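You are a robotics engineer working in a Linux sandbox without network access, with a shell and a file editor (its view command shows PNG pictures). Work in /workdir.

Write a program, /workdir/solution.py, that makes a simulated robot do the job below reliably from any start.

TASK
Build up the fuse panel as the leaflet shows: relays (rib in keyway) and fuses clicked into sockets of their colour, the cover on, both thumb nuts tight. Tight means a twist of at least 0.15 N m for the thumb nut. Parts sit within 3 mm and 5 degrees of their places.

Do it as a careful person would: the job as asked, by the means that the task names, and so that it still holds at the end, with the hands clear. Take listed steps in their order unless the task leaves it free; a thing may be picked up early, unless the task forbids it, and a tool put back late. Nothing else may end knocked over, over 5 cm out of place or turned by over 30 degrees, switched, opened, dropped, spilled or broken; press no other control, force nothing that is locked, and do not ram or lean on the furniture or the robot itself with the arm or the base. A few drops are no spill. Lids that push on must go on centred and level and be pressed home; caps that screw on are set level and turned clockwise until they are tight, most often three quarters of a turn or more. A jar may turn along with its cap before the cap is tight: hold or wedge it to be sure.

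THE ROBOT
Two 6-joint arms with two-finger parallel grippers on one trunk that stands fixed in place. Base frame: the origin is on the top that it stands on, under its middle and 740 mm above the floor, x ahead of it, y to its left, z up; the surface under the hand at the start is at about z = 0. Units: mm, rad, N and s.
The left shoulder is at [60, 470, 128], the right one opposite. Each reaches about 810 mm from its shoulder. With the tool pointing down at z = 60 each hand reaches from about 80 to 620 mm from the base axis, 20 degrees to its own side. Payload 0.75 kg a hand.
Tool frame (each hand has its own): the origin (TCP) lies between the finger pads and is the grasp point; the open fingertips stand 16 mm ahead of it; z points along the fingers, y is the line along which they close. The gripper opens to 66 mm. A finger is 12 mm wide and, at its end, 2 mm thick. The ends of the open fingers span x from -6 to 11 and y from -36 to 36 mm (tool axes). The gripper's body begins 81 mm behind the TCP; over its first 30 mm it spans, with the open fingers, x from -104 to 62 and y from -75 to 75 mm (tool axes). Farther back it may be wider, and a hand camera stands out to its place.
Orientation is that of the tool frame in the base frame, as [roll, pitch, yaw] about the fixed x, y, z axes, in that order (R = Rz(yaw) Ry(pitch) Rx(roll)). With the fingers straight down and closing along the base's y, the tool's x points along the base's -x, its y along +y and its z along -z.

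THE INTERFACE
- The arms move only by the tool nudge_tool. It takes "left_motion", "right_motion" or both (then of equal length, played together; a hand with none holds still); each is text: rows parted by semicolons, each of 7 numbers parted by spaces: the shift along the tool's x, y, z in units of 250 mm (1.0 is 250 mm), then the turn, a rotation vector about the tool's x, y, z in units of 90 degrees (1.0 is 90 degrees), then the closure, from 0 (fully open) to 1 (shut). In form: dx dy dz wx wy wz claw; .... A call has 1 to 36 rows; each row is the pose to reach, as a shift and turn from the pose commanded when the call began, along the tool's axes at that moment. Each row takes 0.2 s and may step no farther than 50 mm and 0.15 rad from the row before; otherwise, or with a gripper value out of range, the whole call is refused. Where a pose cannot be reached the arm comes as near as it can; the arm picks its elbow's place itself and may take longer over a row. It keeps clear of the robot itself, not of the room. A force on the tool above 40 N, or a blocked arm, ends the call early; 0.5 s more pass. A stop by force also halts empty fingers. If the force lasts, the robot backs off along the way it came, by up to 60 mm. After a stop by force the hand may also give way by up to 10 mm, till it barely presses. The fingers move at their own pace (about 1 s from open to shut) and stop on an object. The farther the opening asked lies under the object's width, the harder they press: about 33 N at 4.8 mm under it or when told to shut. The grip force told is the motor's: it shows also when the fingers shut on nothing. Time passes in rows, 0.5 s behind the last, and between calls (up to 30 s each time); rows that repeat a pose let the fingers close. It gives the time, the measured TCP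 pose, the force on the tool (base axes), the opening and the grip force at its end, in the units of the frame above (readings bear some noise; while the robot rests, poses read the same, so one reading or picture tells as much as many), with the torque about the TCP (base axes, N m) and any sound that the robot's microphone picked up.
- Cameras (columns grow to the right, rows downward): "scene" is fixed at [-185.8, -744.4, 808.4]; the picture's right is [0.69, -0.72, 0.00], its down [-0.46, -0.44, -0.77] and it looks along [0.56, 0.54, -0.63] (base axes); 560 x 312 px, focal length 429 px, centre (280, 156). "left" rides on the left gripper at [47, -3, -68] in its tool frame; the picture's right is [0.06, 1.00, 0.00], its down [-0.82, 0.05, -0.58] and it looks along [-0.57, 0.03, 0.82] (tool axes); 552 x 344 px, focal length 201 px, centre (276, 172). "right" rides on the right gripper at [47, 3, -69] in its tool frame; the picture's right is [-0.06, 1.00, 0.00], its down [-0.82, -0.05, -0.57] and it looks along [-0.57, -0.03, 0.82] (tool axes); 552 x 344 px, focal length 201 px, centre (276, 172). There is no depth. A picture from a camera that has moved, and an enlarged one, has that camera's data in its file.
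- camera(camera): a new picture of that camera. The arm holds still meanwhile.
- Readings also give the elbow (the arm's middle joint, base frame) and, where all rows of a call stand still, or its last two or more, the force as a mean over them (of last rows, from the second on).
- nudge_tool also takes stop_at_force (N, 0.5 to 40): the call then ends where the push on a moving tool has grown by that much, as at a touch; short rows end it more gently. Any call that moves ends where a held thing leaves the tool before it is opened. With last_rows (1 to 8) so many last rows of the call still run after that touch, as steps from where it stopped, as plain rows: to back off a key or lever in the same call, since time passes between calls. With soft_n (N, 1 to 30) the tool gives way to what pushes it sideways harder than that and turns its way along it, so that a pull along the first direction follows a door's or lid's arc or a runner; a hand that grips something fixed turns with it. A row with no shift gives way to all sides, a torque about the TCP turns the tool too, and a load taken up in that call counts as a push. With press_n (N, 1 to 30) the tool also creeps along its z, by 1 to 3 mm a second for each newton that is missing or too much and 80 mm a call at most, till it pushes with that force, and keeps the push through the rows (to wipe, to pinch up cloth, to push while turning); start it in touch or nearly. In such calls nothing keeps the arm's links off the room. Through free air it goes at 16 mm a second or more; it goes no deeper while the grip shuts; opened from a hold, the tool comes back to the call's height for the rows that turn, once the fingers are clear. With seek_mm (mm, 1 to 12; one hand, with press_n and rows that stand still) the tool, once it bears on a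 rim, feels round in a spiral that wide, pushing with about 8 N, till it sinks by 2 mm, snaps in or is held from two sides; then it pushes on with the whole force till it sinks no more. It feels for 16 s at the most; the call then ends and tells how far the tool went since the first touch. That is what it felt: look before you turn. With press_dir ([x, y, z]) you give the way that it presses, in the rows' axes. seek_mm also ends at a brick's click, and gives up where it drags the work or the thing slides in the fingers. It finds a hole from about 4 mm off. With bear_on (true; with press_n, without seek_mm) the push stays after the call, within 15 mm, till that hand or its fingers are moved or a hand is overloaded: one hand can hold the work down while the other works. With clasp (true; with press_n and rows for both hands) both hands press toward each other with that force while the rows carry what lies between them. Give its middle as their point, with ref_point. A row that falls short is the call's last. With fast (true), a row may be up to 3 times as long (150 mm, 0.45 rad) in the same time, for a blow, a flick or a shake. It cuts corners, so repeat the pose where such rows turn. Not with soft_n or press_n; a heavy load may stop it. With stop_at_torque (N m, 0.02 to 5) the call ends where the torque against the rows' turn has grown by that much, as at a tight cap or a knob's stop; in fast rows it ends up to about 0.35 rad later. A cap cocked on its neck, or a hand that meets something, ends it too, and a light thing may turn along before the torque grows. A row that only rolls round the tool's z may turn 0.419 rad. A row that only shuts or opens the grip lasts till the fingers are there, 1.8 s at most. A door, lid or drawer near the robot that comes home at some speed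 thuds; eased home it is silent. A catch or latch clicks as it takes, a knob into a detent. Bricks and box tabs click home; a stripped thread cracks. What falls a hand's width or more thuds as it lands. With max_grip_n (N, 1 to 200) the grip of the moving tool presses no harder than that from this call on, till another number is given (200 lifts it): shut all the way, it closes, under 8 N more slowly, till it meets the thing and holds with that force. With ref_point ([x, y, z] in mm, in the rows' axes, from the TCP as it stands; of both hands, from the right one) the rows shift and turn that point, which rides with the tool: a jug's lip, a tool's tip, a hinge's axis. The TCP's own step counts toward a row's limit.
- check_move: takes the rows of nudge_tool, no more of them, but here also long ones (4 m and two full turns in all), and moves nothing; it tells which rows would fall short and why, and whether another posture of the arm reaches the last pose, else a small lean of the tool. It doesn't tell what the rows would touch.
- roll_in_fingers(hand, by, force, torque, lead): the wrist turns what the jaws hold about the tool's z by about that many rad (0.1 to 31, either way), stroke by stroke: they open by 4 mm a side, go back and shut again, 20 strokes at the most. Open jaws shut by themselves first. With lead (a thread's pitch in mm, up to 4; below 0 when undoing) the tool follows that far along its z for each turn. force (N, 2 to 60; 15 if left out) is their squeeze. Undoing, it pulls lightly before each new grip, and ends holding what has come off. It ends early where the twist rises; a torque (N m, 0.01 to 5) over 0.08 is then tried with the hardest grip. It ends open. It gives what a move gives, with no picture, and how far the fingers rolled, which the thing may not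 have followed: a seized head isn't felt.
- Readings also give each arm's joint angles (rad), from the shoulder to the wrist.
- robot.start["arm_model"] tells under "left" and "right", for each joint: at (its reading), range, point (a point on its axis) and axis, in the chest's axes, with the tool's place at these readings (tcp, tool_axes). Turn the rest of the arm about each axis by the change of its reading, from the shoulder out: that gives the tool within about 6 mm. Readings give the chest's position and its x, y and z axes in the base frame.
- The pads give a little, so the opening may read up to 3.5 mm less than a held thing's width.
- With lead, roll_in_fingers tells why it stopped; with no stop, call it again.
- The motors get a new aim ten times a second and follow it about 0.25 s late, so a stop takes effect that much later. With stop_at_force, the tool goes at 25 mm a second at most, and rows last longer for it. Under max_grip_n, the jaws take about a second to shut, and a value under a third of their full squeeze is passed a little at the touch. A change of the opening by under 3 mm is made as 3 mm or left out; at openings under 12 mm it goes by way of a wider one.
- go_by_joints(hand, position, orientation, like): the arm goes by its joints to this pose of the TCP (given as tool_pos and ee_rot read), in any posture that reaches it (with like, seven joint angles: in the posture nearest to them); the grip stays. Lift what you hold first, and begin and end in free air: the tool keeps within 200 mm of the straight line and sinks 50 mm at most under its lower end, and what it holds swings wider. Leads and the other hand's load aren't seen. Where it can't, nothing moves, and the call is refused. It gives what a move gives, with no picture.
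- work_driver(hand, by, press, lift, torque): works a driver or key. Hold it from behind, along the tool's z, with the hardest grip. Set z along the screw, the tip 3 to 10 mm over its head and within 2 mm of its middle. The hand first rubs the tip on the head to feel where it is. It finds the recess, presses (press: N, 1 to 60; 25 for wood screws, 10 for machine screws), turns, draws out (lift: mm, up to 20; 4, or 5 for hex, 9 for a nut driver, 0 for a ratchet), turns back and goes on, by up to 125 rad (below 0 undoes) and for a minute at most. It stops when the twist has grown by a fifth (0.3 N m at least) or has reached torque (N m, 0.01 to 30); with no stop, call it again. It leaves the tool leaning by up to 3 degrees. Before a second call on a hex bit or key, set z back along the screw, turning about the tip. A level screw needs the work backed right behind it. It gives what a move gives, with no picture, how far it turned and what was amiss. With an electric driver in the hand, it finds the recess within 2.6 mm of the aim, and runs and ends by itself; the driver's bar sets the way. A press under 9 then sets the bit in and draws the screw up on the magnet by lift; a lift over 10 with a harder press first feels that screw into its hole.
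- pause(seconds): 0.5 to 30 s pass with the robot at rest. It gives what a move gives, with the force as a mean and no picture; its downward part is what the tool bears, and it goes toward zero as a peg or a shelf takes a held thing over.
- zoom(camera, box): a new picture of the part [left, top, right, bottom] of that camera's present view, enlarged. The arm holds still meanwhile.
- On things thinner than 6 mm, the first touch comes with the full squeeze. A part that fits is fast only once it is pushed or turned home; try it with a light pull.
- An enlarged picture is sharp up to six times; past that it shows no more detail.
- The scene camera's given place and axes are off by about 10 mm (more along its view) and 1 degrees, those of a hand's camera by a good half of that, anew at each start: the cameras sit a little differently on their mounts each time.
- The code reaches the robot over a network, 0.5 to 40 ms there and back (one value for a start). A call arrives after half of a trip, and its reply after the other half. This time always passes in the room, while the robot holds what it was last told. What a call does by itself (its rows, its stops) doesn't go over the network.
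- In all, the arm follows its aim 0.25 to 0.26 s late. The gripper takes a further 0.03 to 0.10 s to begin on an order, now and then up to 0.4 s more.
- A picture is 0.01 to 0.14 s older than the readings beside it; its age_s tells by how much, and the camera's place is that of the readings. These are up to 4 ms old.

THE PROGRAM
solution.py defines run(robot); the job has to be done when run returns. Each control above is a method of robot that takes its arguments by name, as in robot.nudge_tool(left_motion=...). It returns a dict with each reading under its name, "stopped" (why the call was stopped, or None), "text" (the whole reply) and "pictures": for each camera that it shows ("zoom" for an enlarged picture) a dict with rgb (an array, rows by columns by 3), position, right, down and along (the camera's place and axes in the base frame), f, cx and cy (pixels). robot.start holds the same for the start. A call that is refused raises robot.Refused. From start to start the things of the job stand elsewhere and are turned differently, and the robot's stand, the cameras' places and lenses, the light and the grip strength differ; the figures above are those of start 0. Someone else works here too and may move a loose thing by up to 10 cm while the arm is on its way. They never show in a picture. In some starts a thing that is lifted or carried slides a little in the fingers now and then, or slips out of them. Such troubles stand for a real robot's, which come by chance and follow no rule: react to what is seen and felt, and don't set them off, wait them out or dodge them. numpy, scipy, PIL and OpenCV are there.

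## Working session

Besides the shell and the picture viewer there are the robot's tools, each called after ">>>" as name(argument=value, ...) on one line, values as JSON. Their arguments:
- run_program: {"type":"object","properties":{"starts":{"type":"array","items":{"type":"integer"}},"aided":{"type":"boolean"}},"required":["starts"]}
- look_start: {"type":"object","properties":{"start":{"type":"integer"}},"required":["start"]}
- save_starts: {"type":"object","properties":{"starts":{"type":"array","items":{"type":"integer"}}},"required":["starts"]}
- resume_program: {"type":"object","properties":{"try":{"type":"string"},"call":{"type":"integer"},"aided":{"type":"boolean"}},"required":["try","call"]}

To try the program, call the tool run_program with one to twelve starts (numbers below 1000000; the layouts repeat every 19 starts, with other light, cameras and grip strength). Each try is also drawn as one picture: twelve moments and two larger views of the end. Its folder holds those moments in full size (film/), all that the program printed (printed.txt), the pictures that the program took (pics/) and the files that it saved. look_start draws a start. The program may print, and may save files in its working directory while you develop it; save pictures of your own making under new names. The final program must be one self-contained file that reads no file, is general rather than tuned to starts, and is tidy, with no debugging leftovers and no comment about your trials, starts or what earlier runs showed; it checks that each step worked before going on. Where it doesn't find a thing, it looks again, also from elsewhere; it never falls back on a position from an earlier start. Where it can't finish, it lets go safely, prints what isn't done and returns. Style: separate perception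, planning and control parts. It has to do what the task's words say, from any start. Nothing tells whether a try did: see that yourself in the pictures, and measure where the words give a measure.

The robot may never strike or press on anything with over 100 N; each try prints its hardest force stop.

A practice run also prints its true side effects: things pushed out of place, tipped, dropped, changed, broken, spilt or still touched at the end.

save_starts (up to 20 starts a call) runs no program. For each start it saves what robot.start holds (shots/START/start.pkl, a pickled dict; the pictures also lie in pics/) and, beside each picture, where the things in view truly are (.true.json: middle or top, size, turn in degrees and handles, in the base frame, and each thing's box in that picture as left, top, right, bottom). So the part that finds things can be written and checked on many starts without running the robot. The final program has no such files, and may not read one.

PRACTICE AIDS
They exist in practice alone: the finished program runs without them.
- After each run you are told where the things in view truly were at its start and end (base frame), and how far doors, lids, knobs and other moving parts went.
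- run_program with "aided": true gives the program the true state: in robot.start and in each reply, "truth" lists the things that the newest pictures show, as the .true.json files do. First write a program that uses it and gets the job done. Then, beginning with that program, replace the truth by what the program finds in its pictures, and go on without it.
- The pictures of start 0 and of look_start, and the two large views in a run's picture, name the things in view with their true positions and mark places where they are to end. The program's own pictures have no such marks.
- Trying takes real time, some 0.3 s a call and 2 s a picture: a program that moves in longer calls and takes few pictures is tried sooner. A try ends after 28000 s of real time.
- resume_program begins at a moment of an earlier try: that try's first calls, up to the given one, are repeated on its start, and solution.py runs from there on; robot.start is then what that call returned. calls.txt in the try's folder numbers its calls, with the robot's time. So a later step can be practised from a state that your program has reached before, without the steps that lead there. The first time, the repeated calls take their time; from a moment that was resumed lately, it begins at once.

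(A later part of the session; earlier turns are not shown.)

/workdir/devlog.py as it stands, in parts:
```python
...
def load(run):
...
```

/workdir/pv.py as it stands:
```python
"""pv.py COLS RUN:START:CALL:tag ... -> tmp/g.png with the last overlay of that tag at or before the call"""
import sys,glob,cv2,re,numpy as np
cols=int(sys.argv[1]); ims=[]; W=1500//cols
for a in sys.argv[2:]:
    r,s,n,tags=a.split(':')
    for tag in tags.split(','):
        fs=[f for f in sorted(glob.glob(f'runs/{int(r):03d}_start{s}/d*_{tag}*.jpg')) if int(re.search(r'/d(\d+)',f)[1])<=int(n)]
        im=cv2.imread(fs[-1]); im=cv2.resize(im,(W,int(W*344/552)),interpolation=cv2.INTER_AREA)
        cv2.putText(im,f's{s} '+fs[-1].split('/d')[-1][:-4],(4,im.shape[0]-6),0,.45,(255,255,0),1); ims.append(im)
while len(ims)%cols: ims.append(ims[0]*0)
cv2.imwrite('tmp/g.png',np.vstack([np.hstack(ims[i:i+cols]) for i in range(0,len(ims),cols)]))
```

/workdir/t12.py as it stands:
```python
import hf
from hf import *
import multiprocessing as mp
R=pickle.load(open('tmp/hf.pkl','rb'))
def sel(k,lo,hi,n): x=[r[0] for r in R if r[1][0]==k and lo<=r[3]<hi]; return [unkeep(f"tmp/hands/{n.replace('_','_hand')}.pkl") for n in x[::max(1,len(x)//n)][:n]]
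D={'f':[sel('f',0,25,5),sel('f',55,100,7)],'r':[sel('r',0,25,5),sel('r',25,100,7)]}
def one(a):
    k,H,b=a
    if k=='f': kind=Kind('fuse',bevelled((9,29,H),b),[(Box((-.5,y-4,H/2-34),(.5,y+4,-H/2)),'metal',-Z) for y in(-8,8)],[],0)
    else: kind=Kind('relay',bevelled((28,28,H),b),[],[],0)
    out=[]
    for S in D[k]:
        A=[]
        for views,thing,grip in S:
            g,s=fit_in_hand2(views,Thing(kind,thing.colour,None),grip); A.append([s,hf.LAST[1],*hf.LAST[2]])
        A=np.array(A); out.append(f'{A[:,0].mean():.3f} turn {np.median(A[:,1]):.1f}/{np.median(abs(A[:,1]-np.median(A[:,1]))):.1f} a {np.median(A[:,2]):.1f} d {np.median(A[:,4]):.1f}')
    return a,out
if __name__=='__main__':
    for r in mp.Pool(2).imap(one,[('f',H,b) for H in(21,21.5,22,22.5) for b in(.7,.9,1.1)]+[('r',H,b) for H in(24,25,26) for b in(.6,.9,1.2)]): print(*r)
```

```bash
cd /workdir; export OMP_NUM_THREADS=1 OPENBLAS_NUM_THREADS=1; sed -i "s/\[('f',H,b) for H in(21,21.5,22,22.5) for b in(.7,.9,1.1)\]+\[('r',H,b) for H in(24,25,26) for b in(.6,.9,1.2)\]/[('f',H,b) for H in(21.7,22) for b in(.6,.75,.8)]+[('r',H,b) for H in(24.7,25,25.3) for b in(1.0,1.05)]/" t12.py; python3 t12.py
```

```text
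('f', 21.7, 0.6) ['0.804 turn -0.3/0.1 a -0.8 d 1.4', '0.678 turn -0.2/0.2 a -0.3 d 0.6']
('f', 21.7, 0.75) ['0.832 turn 0.4/0.4 a -0.8 d 0.4', '0.689 turn -0.4/0.0 a -0.3 d 0.0']
('f', 21.7, 0.8) ['0.829 turn 0.4/0.4 a -0.8 d 0.0', '0.683 turn -0.6/0.2 a -0.3 d 0.0']
('f', 22, 0.6) ['0.803 turn 0.4/0.4 a -0.8 d 1.0', '0.651 turn -0.6/0.4 a -0.3 d 1.0']
('f', 22, 0.75) ['0.835 turn 0.4/0.2 a -0.8 d 0.4', '0.667 turn -0.6/0.0 a -0.3 d 0.4']
('f', 22, 0.8) ['0.833 turn 0.4/0.2 a -0.8 d 0.4', '0.664 turn -0.4/0.1 a -0.2 d 0.0']
('r', 24.7, 1.0) ['0.693 turn 0.0/0.0 a -0.1 d -0.6', '0.670 turn 3.0/2.7 a -1.3 d -1.6']
('r', 24.7, 1.05) ['0.694 turn -0.2/0.2 a -0.1 d -1.0', '0.664 turn 3.0/2.6 a -1.2 d -2.0']
('r', 25, 1.0) ['0.694 turn 0.0/0.2 a -0.1 d -0.6', '0.713 turn 0.6/0.6 a -1.3 d -1.6']
('r', 25, 1.05) ['0.693 turn 0.0/0.2 a -0.1 d -0.6', '0.709 turn 0.6/0.6 a -1.3 d -1.6']
('r', 25.3, 1.0) ['0.689 turn 0.0/0.2 a -0.1 d -0.2', '0.680 turn 0.3/0.3 a -1.3 d -1.0']
('r', 25.3, 1.05) ['0.692 turn 0.0/0.4 a -0.1 d -0.6', '0.679 turn 0.6/0.6 a -1.3 d -1.2']
```

```bash
cd /workdir; awk '$1>=140 && $1<=232' runs/030_start1/log.txt | grep -v "settle" | cut -c1-170
```

```text
147   width 29.8
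152   hand 0.82 [0.3 0.1 0. ] [-6.4 -0.  -0.7]
153   labels 136 0.68 [-0.6  0.   0.2] [0. 0. 0.]
157    press 10 z 70.7 moved [-0.1 -0.6 -1.6] F [0.2 1.6 8.1] w 29.8
158    press 16 z 69.1 moved [-0.3 -0.9 -0.3] F [ 2.7  2.4 15.6] w 29.8
159    press 22 z 68.8 moved [-0.1 -0.7  0.1] F [ 4.   4.4 20.6] w 29.8
160    press 0 z 68.8 moved [ 0.2 -0.1  0.6] F [-1.7 -2.  -0.3] w 29.8
160   push_in True [0.  0.9 8.6] [ 0.2 -0.1  0.5] z0 60.8
162   FITTED purple relay in row 1, place 3 from the right False
162 == advance sim 236 wall 324
168    press 15 z 83.3 moved [ 0.2  0.9 -0. ] F [ 1.1  2.6 13.5] w 0.0
169    press 22 z 83.3 moved [ 0.   0.7 -0.3] F [ 2.3  2.2 21.5] w 0.0
170    press 28 z 82.9 moved [ 0.1  0.6 -0. ] F [ 0.9  3.6 30.1] w 0.0
171    press 33 z 82.9 moved [0.1 0.6 0. ] F [ 0.7  1.5 31.4] w 0.0
172    press 37 z 82.9 moved [0.2 0.9 0.2] F [ 1.1  2.1 36.3] w 0.0
173    press 0 z 83.1 moved [-0.  -0.2  0.7] F [ 0.6  0.2 -0.2] w 0.0
173   click False right lean 0.0 off [0.2 0.7 3. ]
174   TROUBLE the purple relay in row 1, place 3 from the right did not click
175 == advance sim 254 wall 340
183    press 15 z 83.1 moved [0.5 0.1 0.2] F [ 0.7  0.9 14. ] w 0.0
184    press 22 z 83.3 moved [ 0.6  0.2 -0.3] F [ 1.5  2.1 21.4] w 0.0
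185    press 28 z 83.1 moved [ 0.4  0.1 -0. ] F [ 1.6  2.1 26.6] w 0.0
186    press 33 z 83.0 moved [ 0.6 -0.  -0. ] F [ 1.4  2.3 31.4] w 0.0
187    press 37 z 83.0 moved [ 0.2  0.3 -0. ] F [ 1.4  3.7 35.5] w 0.0
188    press 0 z 83.0 moved [ 0.  -0.1  0.4] F [-0.3  0.2  0.4] w 0.0
188   click False right lean 0.0 off [0.2 0.2 2.6]
189   TROUBLE the purple relay in row 1, place 3 from the right did not click
190 == advance sim 271 wall 359
196    press 15 z 82.1 moved [ 0.4  0.7 -0.5] F [ 1.   1.4 12.2] w 0.0
197    press 22 z 81.6 moved [ 0.3  0.8 -0.1] F [ 1.9  3.7 18.8] w 0.0
198    press 28 z 81.6 moved [ 0.4  0.9 -0.1] F [ 2.4  3.7 29.8] w 0.0
199    press 33 z 81.4 moved [ 0.3  0.9 -0.1] F [ 1.3  1.8 33. ] w 0.0
200    STOP nudge_tool stopped in row 2 (right hand): the force on the tool passed its limit at 42 N (the readings are from after the stop); the commanded pose is now the
200    press 37 z 81.3 moved [0.1 2.6 0.8] F [0.1 1.2 1.4] w 0.0
201    press 0 z 82.2 moved [-0.  -0.1 -0. ] F [0.8 0.8 0.8] w 0.0
201   click False right lean 1.0 off [0.1 2.6 1.3]
202   TROUBLE the purple relay in row 1, place 3 from the right did not click
203 == advance sim 285 wall 373
203   TROUBLE the purple relay in row 1, place 3 from the right has to be put in again
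204 == advance sim 286 wall 374
204  take purple relay [ 311. -102.   50.] right cost 0.3 open 45 tilt 0 -> purple relay in row 1, place 3 from the right
208   hover 0.78 [ 0.9 -2.7 -0. ] [ 0.  -0.1 -0.1]
218   width 29.8
223   hand 0.89 [ 0.1 -0.8  1.1] [21.9  0.1 -0.2]
224   labels 122 0.66 [-0.8  0.   0.1] [ 0. -0.  0.]
```

```bash
cd /workdir; cat > t13.py <<'E'
import glob,re,sys,collections
out=collections.defaultdict(list)
for f in sorted(glob.glob(f'runs/{int(sys.argv[1]):03d}_start*/log.txt')):
    s=f.split('start')[1].split('/')[0]; cur=None; F=0; pend=None
    for l in open(f):
        w=l.split()
        if len(w)<3: continue
        if w[1]=='take': kind=w[3]
        if w[1]=='press' and w[2]!='0': F=w[2]
        if w[1]=='hand': F='0'
        if w[1]=='push_in' and w[2]=='True': pend=(kind,float(l.split('[')[1].split(']')[0].split()[2]),F)
        if w[1]=='FITTED' and w[-1]=='True' and pend: out[pend[0]].append(f's{s}:{pend[1]}@{pend[2]}!'); pend=None
        if w[1]=='click' and pend: out[pend[0]].append(f"s{s}:{pend[1]}@{pend[2]}>{'' if w[2]=='True' else 'NO'}{l.split('[')[1].split(']')[0].split()[2]}@{F}"); pend=None
for k,v in out.items(): print(k,' '.join(v))
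E
python3 t13.py 30
```

```text
relay s0:5.8@22>-5.4@28 s0:5.1@16>-6.4@28 s0:5.6@22>-5.8@28 s0:5.0@22>-4.3@28 s0:4.7@16>-5.7@28 s1:8.6@22>NO3.@37 s1:5.5@16>-6.8@33 s1:4.8@16>-6.7@33 s1:7.7@22>NO2.9@37 s1:4.7@16>-6.5@33 s1:4.1@16>-6.2@28 s1:7.0@22>NO2.8@37 s1:5.1@16>-7.2@33 s2:4.3@16>-7.@28 s2:3.6@10>-5.4@22 s2:4.0@10>-6.5@28 s2:5.7@16>-6.6@28 s2:3.5@16>-5.8@22 s3:4.6@16>-6.6@33 s3:4.1@16>-6.3@28 s3:4.9@16>-6.8@28 s3:4.1@16>-4.8@22 s3:4.1@16>-5.9@28 s4:3.9@16>-6.4@28 s4:5.5@16>-5.6@28 s4:4.1@16>-7.1@28 s4:4.9@16>-6.5@28 s4:4.8@22>-6.2@28 s5:4.7@16>-6.4@28 s5:3.9@16>-6.2@28 s5:5.4@10>-6.2@28 s5:4.6@16>-5.7@28 s5:4.0@16>-5.9@28 s6:3.4@16>-5.4@28 s6:3.9@16>-6.@33 s6:4.4@10>-5.6@33 s6:4.8@16>-6.4@28 s6:5.4@10>-6.2@28 s7:5.1@16>-6.5@33 s7:5.2@16>-6.4@28 s7:4.6@16>-5.5@28 s7:5.2@16>-5.7@33 s7:4.6@16>-6.6@33
fuse s0:5.8@16>-6.1@37 s0:5.4@16>-6.2@33 s0:4.9@16>-5.1@28 s0:5.4@22>-4.4@28 s0:4.3@16>-5.8@28 s0:4.2@16>-5.7@28 s0:3.1@16>-5.4@33 s0:4.2@16>-4.9@28 s0:5.4@16>-6.3@28 s0:5.9@10>-6.@28 s0:4.7@22>-4.9@28 s0:3.9@16>-6.6@28 s1:5.7@16>-4.9@28 s1:5.7@16>-6.1@28 s1:6.1@10>-6.4@33 s1:5.4@22>-6.1@28 s1:4.3@22>-6.4@33 s2:5.3@22>-5.4@28 s2:5.7@22>-4.8@28 s2:4.2@22>-5.3@22 s2:5.7@16>-6.@33 s2:5.4@16>-5.3@28 s2:5.1@16>-5.5@22 s2:4.2@22>-5.1@28 s2:4.8@16>-6.1@28 s2:3.9@16>-6.@28 s2:4.9@16>-5.@28 s2:5.1@22>-6.1@33 s2:5.6@16>-5.3@22 s3:5.3@16>-6.7@37 s3:6.3@22>-5.4@28 s3:6.1@22>-5.8@28 s3:3.3@16>-5.9@28 s3:5.1@16>-5.4@28 s3:4.3@22>-6.3@33 s3:5.9@22>-6.1@28 s3:4.5@16>-5.9@33 s3:1.3@22! s3:6.3@22>-5.@28 s3:5.1@16>-5.6@28 s4:5.9@16>-6.2@33 s4:5.6@16>-6.1@33 s4:4.3@16>-6.3@28 s4:5.4@16>-5.6@28 s4:5.1@16>-5.1@28 s4:6.4@22>-5.6@22 s4:4.2@22>-5.8@33 s4:4.0@22>-5.9@33 s4:6.1@16>-5.8@33 s4:5.5@16>-6.2@28 s4:5.3@16>-5.9@37 s5:6.6@22>-5.5@28 s5:5.5@16>-6.2@28 s5:3.8@22>-6.@28 s5:5.2@16>-6.4@28 s5:4.9@16>-5.8@28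 s5:5.4@16>-6.4@33 s5:5.3@16>-6.3@33 s5:5.8@16>-5.6@33 s5:4.1@22>-5.6@37 s5:5.8@16>-5.5@28 s5:5.6@16>-6.@28 s6:5.4@16>-5.8@28 s6:-7.5@22>NO-18.7@37 s6:4.3@16>-5.8@33 s7:4.5@16>-6.5@37 s7:5.0@16>-6.4@37 s7:4.5@22>-5.4@28 s7:6.6@22>-5.1@22 s7:4.3@22>-5.2@22 s7:4.6@22>-5.3@28 s7:4.5@16>-5.@37 s7:8.7@22>NO-22.6@37
```

```bash
cd /workdir; for s in 6 7 3 4; do echo "== s$s"; case $s in 6) a=700;b=722;; 7) a=1095;b=1112;; 3) a=1180;b=1215;; 4) a=1500;b=1530;; esac; awk -v a=$a -v b=$b '$1>=a && $1<=b' runs/030_start$s/log.txt | grep -v "== adv" | cut -c1-230; done; python3 pv.py 3 30:6:722:update,hover 30:7:1112:update,hover 30:3:1215:update,hover 30:4:1530:update,hover
```

```text
== s6
703   hover 0.67 [12.9  2.2  0. ] [-0.  -0.1 -0.2]
703   TROUBLE the green fuse does not lie as expected [265.76  -7.79  47.5 ]
707   update 1.7s ['grf 0.00 [266  -8  48]'] missing []
707  take green fuse [266.  -8.  48.] right cost 0.9 open 23 tilt 47 -> green fuse in row 2, place 6 from the right
710   hover -0.35 [12.7  6.5  0. ] [-0.   0.  -1.4]
710   TROUBLE the green fuse does not lie as expected [265.76  -7.79  47.5 ]
714   update 1.3s ['yef 0.86 [236  66   5]', 'grf 0.00 [266  -8  48]'] missing []
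714  take green fuse [266.  -8.  48.] right cost 1.2 open 23 tilt 47 -> green fuse in row 2, place 6 from the right
718   hover 0.71 [13.   4.3  0. ] [-0.   0.   0.4]
718   TROUBLE the green fuse does not lie as expected [265.76  -7.79  47.5 ]
722   update 1.5s ['grf 0.00 [266  -8  48]'] missing []
722  take green fuse [266.  -8.  48.] left cost 2.1 open 23 tilt 28 -> green fuse in row 2, place 6 from the right
== s7
1095   update 1.7s ['ref 0.00 [ 225 -103   48]'] missing []
1095  take red fuse [ 225. -103.   48.] left cost 0.4 open 23 tilt 15 -> red fuse in row 3, place 2 from the right
1099   hover -0.51 [ 13.5 -14.3  -0. ] [-0.  -0.1  1.2]
1099   TROUBLE the red fuse does not lie as expected [ 225.19 -103.1    47.5 ]
1104   update 1.4s ['ref 0.00 [ 225 -103   48]'] missing []
1104  take red fuse [ 225. -103.   48.] right cost 0.5 open 43 tilt 28 -> red fuse in row 3, place 2 from the right
1107   hover 0.71 [-20.6  -1.2   0. ] [ 0.1 -0.1  1. ]
1107   TROUBLE the red fuse does not lie as expected [ 225.19 -103.1    47.5 ]
1111   update 2.3s ['ref 0.00 [ 225 -103   48]'] missing []
1111  take red fuse [ 225. -103.   48.] right cost 0.5 open 43 tilt 28 -> red fuse in row 3, place 2 from the right
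== s3
1180   hover 0.83 [ 0.  -0.8  1.5] [-0.1  0.2 -0. ]
1182    settle x1 [-0.2  1.   0.3] F [0.8 0.2 2. ]
1184    settle x1 [ 0.1  0.7 -0.1] F [ 0.5 -0.7  1.1]
1186   width 27.9
1191   hand 0.74 [-1.   0.3 -0.9] [-0.2  3.6 -0.3]
1192   labels 263 0.92 [-0.1  0.1  0.2] [0.  0.  0.1]
1201    settle x8 [-0.2  2.3  1.9] F [ 0.2 -0.9 -1.5]
1203    press 10 z 68.7 moved [-2.   1.4 -2.6] F [-0.3 -1.1  5.7] w 27.9
1204    press 16 z 66.0 moved [-1.7  1.2 -3.8] F [-1.3 -0.4 14.1] w 27.9
1205    press 0 z 62.2 moved [ 0.1 -0.  -0. ] F [ 1.2 -3.6 -3.3] w 27.9
1205   push_in True [-1.8  1.2  4.5] [0.1 0.9 0.1] z0 57.4
1207   FITTED yellow fuse in row 3, place 4 from the right False
1211    settle x1 [-0.3  0.1 -0.4] F [1.6 3.1 0.3]
1213    press 15 z 75.3 moved [ 1.1  0.9 -0. ] F [ 0.9  2.  14.4] w 0.0
1214    press 22 z 75.3 moved [ 0.8  0.3 -1. ] F [ 1.7  0.3 20.2] w 0.0
1215    press 28 z 74.2 moved [ 0.2 -1.1 -2.4] F [ 1.7  2.4 23.5] w 0.0
== s4
1501   hover 0.87 [ 0.  -0.4  0.5] [-0.3 -0.   0. ]
1507    settle x4 [-0.2 -0.1 -1.3] F [ 2.8 -1.1 -1.3]
1509    press 6 z 22.7 moved [-1.9  0.9 -3.3] F [ 3.8 -1.9  4.3] w 0.0
1511    press 0 z 19.0 moved [2.5 1.6 0.6] F [ 4.2 -1.4  4.3] w 0.0
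1516   update 2.4s ['blf 0.89 [593 175   4]'] missing []
1516  take blue fuse [593. 175.   4.] left cost 9.3 open 48 tilt 38 -> [130. 140.   4.]
1519   hover 0.70 [ 0.   4.  -1.2] [-2. -0. -0.]
1523    settle x3 [ 1.  -0.4  1.1] F [ 0.6 -0.5 -0.5]
```

View /workdir/tmp/g.png

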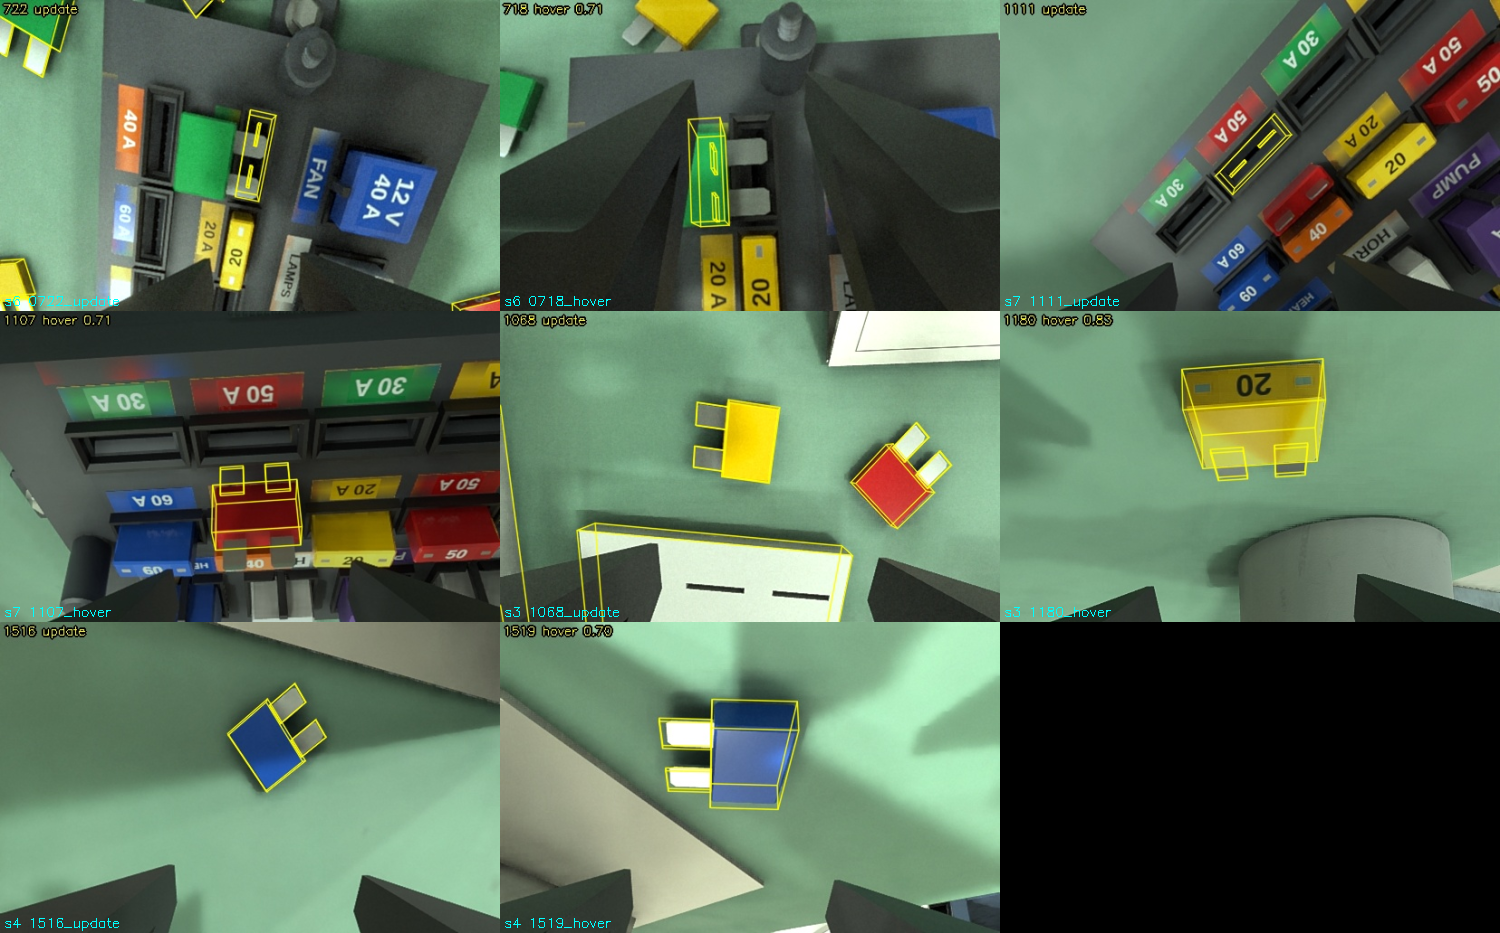

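```bash
cd /workdir; echo == s3; grep -n "take orange" runs/030_start3/log.txt | sed -n '3,12p' | cut -c1-120; n=$(grep -n "take orange" runs/030_start3/log.txt | sed -n '3p' | cut -d: -f1); tail -n +$n runs/030_start3/log.txt | grep -v "== adv" | head -14 | cut -c1-170; echo == s4;  n=$(grep -n "take blue fuse \[ *6" runs/030_start4/log.txt | head -1| cut -d: -f1); tail -n +$n runs/030_start4/log.txt | grep -v "== adv" | head -24 | cut -c1-170; echo == s1; grep -v "== adv\|settle" runs/030_start1/log.txt | awk '$1>=960' | grep -v press | head -14 | cut -c1-200; tail -n 7 runs/030_start1/log.txt | cut -c1-250
```

```text
== s3
278:614  take orange fuse [226. 435.   5.] left cost 2.9 open 43 tilt 49 -> orange fuse in row 2, place 2 from the right
290:628  take orange fuse [225. 435.   5.] left cost 3.0 open 43 tilt 43 -> orange fuse in row 2, place 2 from the right
307:649  take orange fuse [226. 435.   5.] left cost 4.9 open 43 tilt 49 -> orange fuse in row 2, place 2 from the right
313:656  take orange fuse [226. 435.   5.] left cost 5.0 open 43 tilt 43 -> orange fuse in row 2, place 2 from the right
328:676  take orange fuse [226. 435.   5.] left cost 6.9 open 43 tilt 49 -> orange fuse in row 2, place 2 from the right
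334:683  take orange fuse [226. 435.   5.] left cost 7.0 open 43 tilt 43 -> orange fuse in row 2, place 2 from the right
357:710  take orange fuse [226. 435.   5.] left cost 8.9 open 43 tilt 49 -> orange fuse in row 2, place 2 from the right
369:724  take orange fuse [226. 435.   5.] left cost 9.0 open 43 tilt 43 -> orange fuse in row 2, place 2 from the right
386:746  take orange fuse [226. 435.   5.] left cost 10.9 open 43 tilt 49 -> orange fuse in row 2, place 2 from the righ
398:760  take orange fuse [226. 435.   5.] left cost 11.0 open 43 tilt 43 -> orange fuse in row 2, place 2 from the righ
614  take orange fuse [226. 435.   5.] left cost 2.9 open 43 tilt 49 -> orange fuse in row 2, place 2 from the right
617   hover 0.30 [ 0.  -0.6  1.6] [-0.3  0.2  0.1]
617   TROUBLE the orange fuse does not lie as expected [225.79 435.29   4.52]
621   update 0.5s ['orf 0.90 [225 435   5]'] missing []
621  take yellow fuse [123. 136.   5.] left cost 3.0 open 43 tilt 43 -> yellow fuse in row 2, place 3 from the right
624   hover 0.18 [-0.  -0.2  1.3] [ 1.5 -0.  -0. ]
624   TROUBLE the yellow fuse does not lie as expected [123.46 136.38   4.51]
628   update 0.4s ['yef 0.92 [124 136   5]'] missing []
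628  take orange fuse [225. 435.   5.] left cost 3.0 open 43 tilt 43 -> orange fuse in row 2, place 2 from the right
632   hover 0.89 [-0.  -0.3  0.5] [ 0.4  0.1 -0. ]
634    settle x1 [0.8 0.4 0. ] F [ 1.5 -0.1  1.8]
635    SHORT nudge_tool
636    SHORT nudge_tool
637    SHORT nudge_tool
== s4
1157  take blue fuse [612. 201.   4.] left cost 2.0 open 48 tilt 20 -> [410.  40.   4.]
1160   hover 0.26 [ 0.   2.7 -0.7] [-1.  -0.1  0. ]
1160   TROUBLE the blue fuse does not lie as expected [611.83 201.3    4.49]
1164   update 1.8s ['blf 0.84 [611 201   4]'] missing []
1164  take blue fuse [611. 201.   4.] left cost 2.1 open 48 tilt 20 -> [410.  40.   4.]
1167   hover 0.84 [ 0.  -0.8  0.1] [-0.3 -0.  -0. ]
1168    settle x0 [-0.4  0.2 -0.6] F [ 0.4 -0.3  1.2]
1169    settle x0 [-0.1  0.4 -0.4] F [ 0.9 -0.3  0.6]
1171   TROUBLE the fingers missed the blue fuse [611.64 200.82   4.48]
1175   update 3.3s ['blf 0.88 [603 192   4]'] missing []
1175  take blue fuse [603. 192.   4.] left cost 2.5 open 48 tilt 38 -> [130. 200.   4.]
1178   hover 0.83 [ 0.  -0.4 -0.8] [-0.4 -0.   0. ]
1179    settle x0 [ 0.   0.5 -0.2] F [ 0.  -1.6  1.8]
1180    settle x0 [-0.3 -0.4 -0.3] F [1.4 0.6 1.7]
1182   TROUBLE the fingers missed the blue fuse [602.63 190.91   4.46]
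1186   update 1.5s ['blf 0.85 [598 187   4]'] missing []
1186  take blue fuse [598. 187.   4.] left cost 2.7 open 48 tilt 38 -> [130. 140.   4.]
1189   hover 0.54 [ 0.   3.4 -0.9] [-2.5 -0.1 -0. ]
1192    settle x2 [ 0.  -0.3 -0.7] F [-2.4  1.7  1.5]
1197    settle x4 [ 0.4 -1.   0.4] F [ 3.1 -1.9 -1. ]
1199   TROUBLE the fingers missed the blue fuse [595.09 188.01   4.49]
1204   update 2.1s ['blf 0.91 [595 179   4]'] missing []
1204  take blue fuse [595. 179.   4.] left cost 4.6 open 48 tilt 38 -> [130. 200.   4.]
1207   hover 0.82 [ 0.  -0.2 -0.6] [-0.6 -0.   0. ]
== s1
968   push_in False [ 0.7  2.4 13.3] [ 0.2 -0.2  0.4] z0 56.3
973   hand 0.88 [-0.   0.1 -0. ] [-0.   0.2 -0. ]
974   labels 181 0.86 [-0.6 -0.2 -0.2] [ 0.  -0.   0.1]
988   push_in True [0.5 0.3 5.4] [ 0.3  0.4 -0. ] z0 56.0
990   FITTED red fuse in row 2, place 4 from the right False
1000    heard snap nudge_tool
1001   click True right lean 0.0 off [ 1.6 -0.3 -6.1]
1006   update 0.9s ['orf 0.91 [361 388   5]'] missing ['yellow fuse']
1006  take orange fuse [361. 388.   5.] left cost 0.7 open 43 tilt 0 -> [ 130. -100.    4.]
1009   hover 0.84 [-0.   0.4  0.4] [-0.4  0.  -0. ]
1017   width 27.8
1025  take orange fuse [ 130. -100.    4.] right cost 0.9 open 43 tilt 49 -> orange fuse in row 2, place 2 from the right
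1029   hover 0.83 [0.  4.7 6.3] [ 3.5  0.2 -0.1]
1037   width 27.8
1064    press 22 z 74.4 moved [ 0.7  0.9 -0.2] F [ 0.2  0.4 20.4] w 0.0
1065    press 28 z 74.1 moved [ 0.7  0.9 -0.1] F [ 1.6  1.  25.7] w 0.0
1066    heard snap nudge_tool
1066    press 33 z 74.0 moved [ 0.6  0.3 -3.7] F [ 2.5  5.3 23.2] w 0.0
1067    press 0 z 70.3 moved [1.1 0.3 0.2] F [0.2 1.5 3.2] w 0.0
1067   click True right lean 0.0 off [ 1.6  0.6 -6.4]
1068 == advance sim 1394 wall 1418
```

```bash
cd /workdir; grep -h "missing \['" runs/030_start1/log.txt | head -4 | cut -c1-250; echo == s2; awk '$1>=1490' runs/030_start2/log.txt | grep -v "== adv" | cut -c1-200; python3 pv.py 3 30:3:617:hover 30:3:624:hover 30:4:1160:hover 30:2:1591:hand,sight,hover,update 30:0:1315:hand 30:0:1387:hand
```

```text
317   update 1.2s ['whr 0.84 [162  43  14]', 'yef 0.66 [128 -66   4]'] missing ['red fuse']
321   update 3.5s ['ref 0.88 [108  -1   4]', 'orf 0.83 [455 127   5]', 'whr 0.82 [162  43  14]', 'blf 0.82 [407 200   5]', 'grf 0.76 [91 92  4]', 'ref 0.47 [393 116   4]'] missing ['yellow fuse']
325   update 4.2s ['ref 0.88 [108  -1   4]', 'grf 0.84 [91 93  4]', 'whr 0.81 [162  43  14]'] missing ['yellow fuse']
329   update 3.9s ['orf 0.85 [455 128   5]', 'ref 0.83 [108   0   5]', 'blf 0.81 [407 200   5]', 'yef 0.80 [128 -66   4]', 'whr 0.80 [162  43  14]', 'grf 0.77 [91 93  4]', 'ref 0.54 [393 116   5]'] missing ['yellow fuse']
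== s2
1490    press 8 z 89.5 moved [-0.4 -0.2 -3.3] F [-0.2 -0.3  6.9] w 13.8
1491    press 0 z 86.2 moved [-0.   0.  -0.3] F [-2.1 -3.9 -3.1] w 13.5
1491   lower_onto_studs True [-0.4 -0.2 -1.9] [-0.3  0.1  0.1] z0 87.8
1493   FITTED cover True
1496   update 0.4s ['dat 0.86 [ 293 -170   10]'] missing []
1496  take dark thumb nut [ 293. -170.   10.] right cost 0.3 open 38 tilt 0 -> right thumb nut
1499   hover 0.76 [-0.1 -0.6 -0. ] [-0.  -0.   0.1]
1501    settle x1 [-0.2  0.5  0.4] F [-0.2  0.3  1.6]
1505    settle x3 [ 0.4  0.8 -0.4] F [ 1.3 -0.7 -2.6]
1507   width 23.0
1513   hand 0.72 [ 0.4 -0.3  0. ] [ 0. -0.  0.]
1514   labels 39 0.55 [ 0.1  0.3 -0.1] [ 0. -0. -0.]
1519    settle x4 [ 0.4  0.2 -0.1] F [1.6 4.1 0.2]
1521    press 6 z 98.1 moved [-0.2  0.1 -0.2] F [-0.1 -0.4  7. ] w 23.0
1523    roll 5.1 [279.  -69.4  95.3] q5 2.486 lag 0.01 [0.05, 0.05, 0.05] 23.0
1524    press 14 z 95.3 moved [ 0.1  0.3 -0.2] F [ -0.2  -1.8 -18. ] w 23.0
1525    press 0 z 95.1 moved [ 0.  -0.4  0.2] F [-0.2  0.   4.3] w 23.0
1525   start_thread True [ 0.6  0.4 -3.8] [-0.  -0.2 68. ] z0 99.1
1526   screw False 15.882 [278.9 -70.   89.4] 36.2 2.63
1527   screw False 15.708 [278.6 -70.4  86.1] 37.0 2.6
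1528    STOP roll_in_fingers the grip shut on nothing
1528   screw False 2.286 [270.1 -52.2  84.3] 0.0 2.01
1530   TROUBLE the right thumb nut came off its stud [278.91 -69.6   77.5 ]
1535   update 5.5s [] missing ['dark thumb nut']
1539   update 6.5s [] missing ['dark thumb nut']
1543   update 12.4s [] missing ['dark thumb nut']
1547   update 5.2s [] missing ['dark thumb nut']
1547  take dark thumb nut [ 433. -144.   12.] right cost -2.9 open 38 tilt 38 -> [130. -60.  10.]
1551   hover 0.71 [-1.7  0.  -0.1] [-0. -1.  0.]
1552    settle x0 [ 0.4 -0.1  0.9] F [0.2 0.  0.8]
1553    settle x0 [-0.  -0.2  0.6] F [ 1.4 -0.6  1.6]
1555   width 22.4
1557    settle x0 [-0.2  0.9  0.7] F [-0.1  0.5  1.5]
1560  take dark thumb nut [130. -60.  10.] right cost 0.3 open 38 tilt 0 -> right thumb nut
1563   hover 0.08 [ 1.2 -1.5  0. ] [-0.   0.   2.7]
1563   TROUBLE the dark thumb nut does not lie as expected [130. -60.  10.]
1567   update 0.5s [] missing ['dark thumb nut']
1571   update 1.7s [] missing ['dark thumb nut']
1575   update 4.0s [] missing ['dark thumb nut']
1579   update 5.5s [] missing ['dark thumb nut']
1583   update 1.7s [] missing ['dark thumb nut']
1587   update 4.5s [] missing ['dark thumb nut']
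1591   update 5.9s [] missing ['dark thumb nut']
```

View /workdir/tmp/g.png

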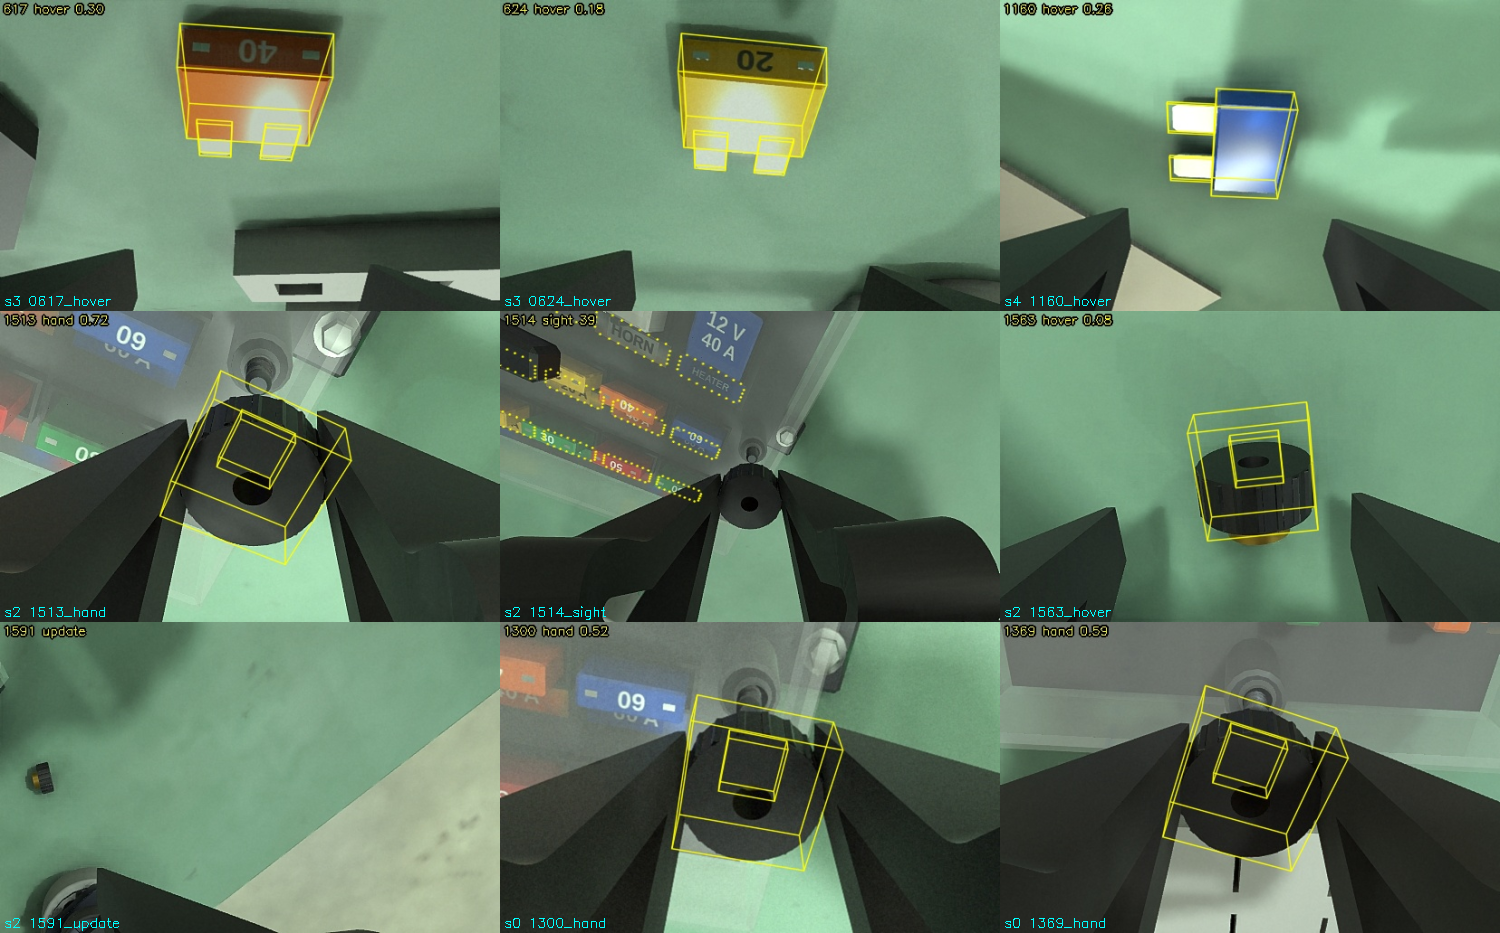

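```bash
cd /workdir; python3 - <<'E'
import json,glob
for s in range(19):
    seen={}
    for f in glob.glob(f'shots/{s}/pics/*.true.json'):
        t=json.load(open(f))
        for v in t.values():
            if isinstance(v,list):
                for x in v:
                    if isinstance(x,dict) and 'centre' in x and ('nut' in x['name'] or x.get('tilt',0) not in(90,) and ('relay' in x['name'].split()[-1] or 'fuse' in x['name'].split()[-1]) or 'cover' in x['name'] and x.get('tilt',0)): seen[tuple(x['centre'])]=f"{x['name'].split()[-1]}{[int(c) for c in x['centre']]}t{x.get('tilt',0)}"+(str(x['size']) if s==0 else '')
    print(s,*seen.values())
E
ls runs/030_start2/film | tail -4; ls runs/030_start2/pics | tail -2; python3 pv.py 2 30:2:1535:update 30:2:1551:hover
```

```text
0 fuse[268, 113, 9]t106[29.0, 9.0, 34.0]
1
2
3
4 nut[153, -219, 8]t0
5 relay[242, 115, 15]t78
6
7 fuse[290, 106, 10]t105 fuse[258, 119, 5]t93
8 fuse[299, 124, 6]t74
9 relay[426, 309, 27]t0
10 fuse[205, 68, 5]t92
11
12 fuse[259, 128, 7]t86
13
14 relay[255, 58, 15]t75
15 fuse[253, 141, 25]t0
16
17
18
08_1275s.png
09_1569s.png
10_1940s.png
11_2367s.png
993_zoom.json
993_zoom.png
```

View /workdir/tmp/g.png

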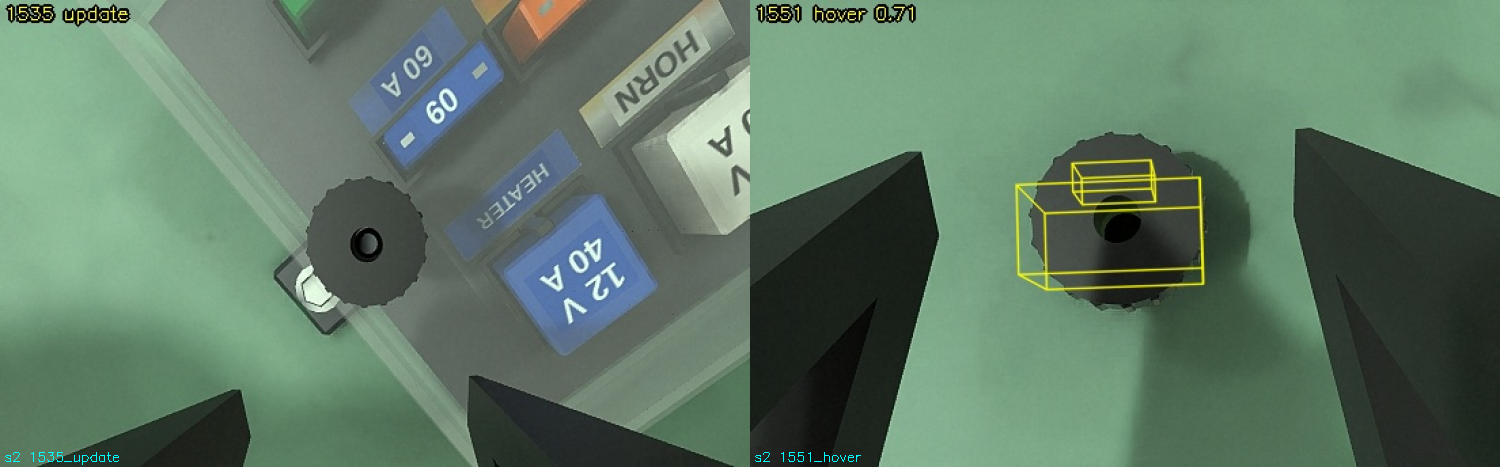

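```bash
cd /workdir; ls; wc -l src/*.py h.py hooks.py hf.py; df -h /workdir | tail -1
```

```text
__pycache__
build.py
cfg.py
conv.py
dev.py
devlog.py
ed.py
ev.py
exp1.py
exp2.py
exp3.py
exp4.py
explib.py
fp.py
grid.py
h.py
hf.py
hooks.py
kin.py
old
pics
pv.py
rect.py
runs
sh.py
shots
solution.py
src
start0
t1.py
t10.py
t11.py
t12.py
t13.py
t2.py
t3.py
t4.py
t5.py
t6.py
t6b.py
t7.py
t8.py
t9.py
tmp
vis0.py
x1.py
   122 src/1_geometry.py
   215 src/2_shapes.py
   340 src/3_control.py
   612 src/4_perception.py
   120 src/5_scene.py
   129 src/6_planning.py
   224 src/7_moves.py
   424 src/8_job.py
    84 h.py
    67 hooks.py
    84 hf.py
  2421 total
/dev/vda        252G  9.6G   72G  12% /
```

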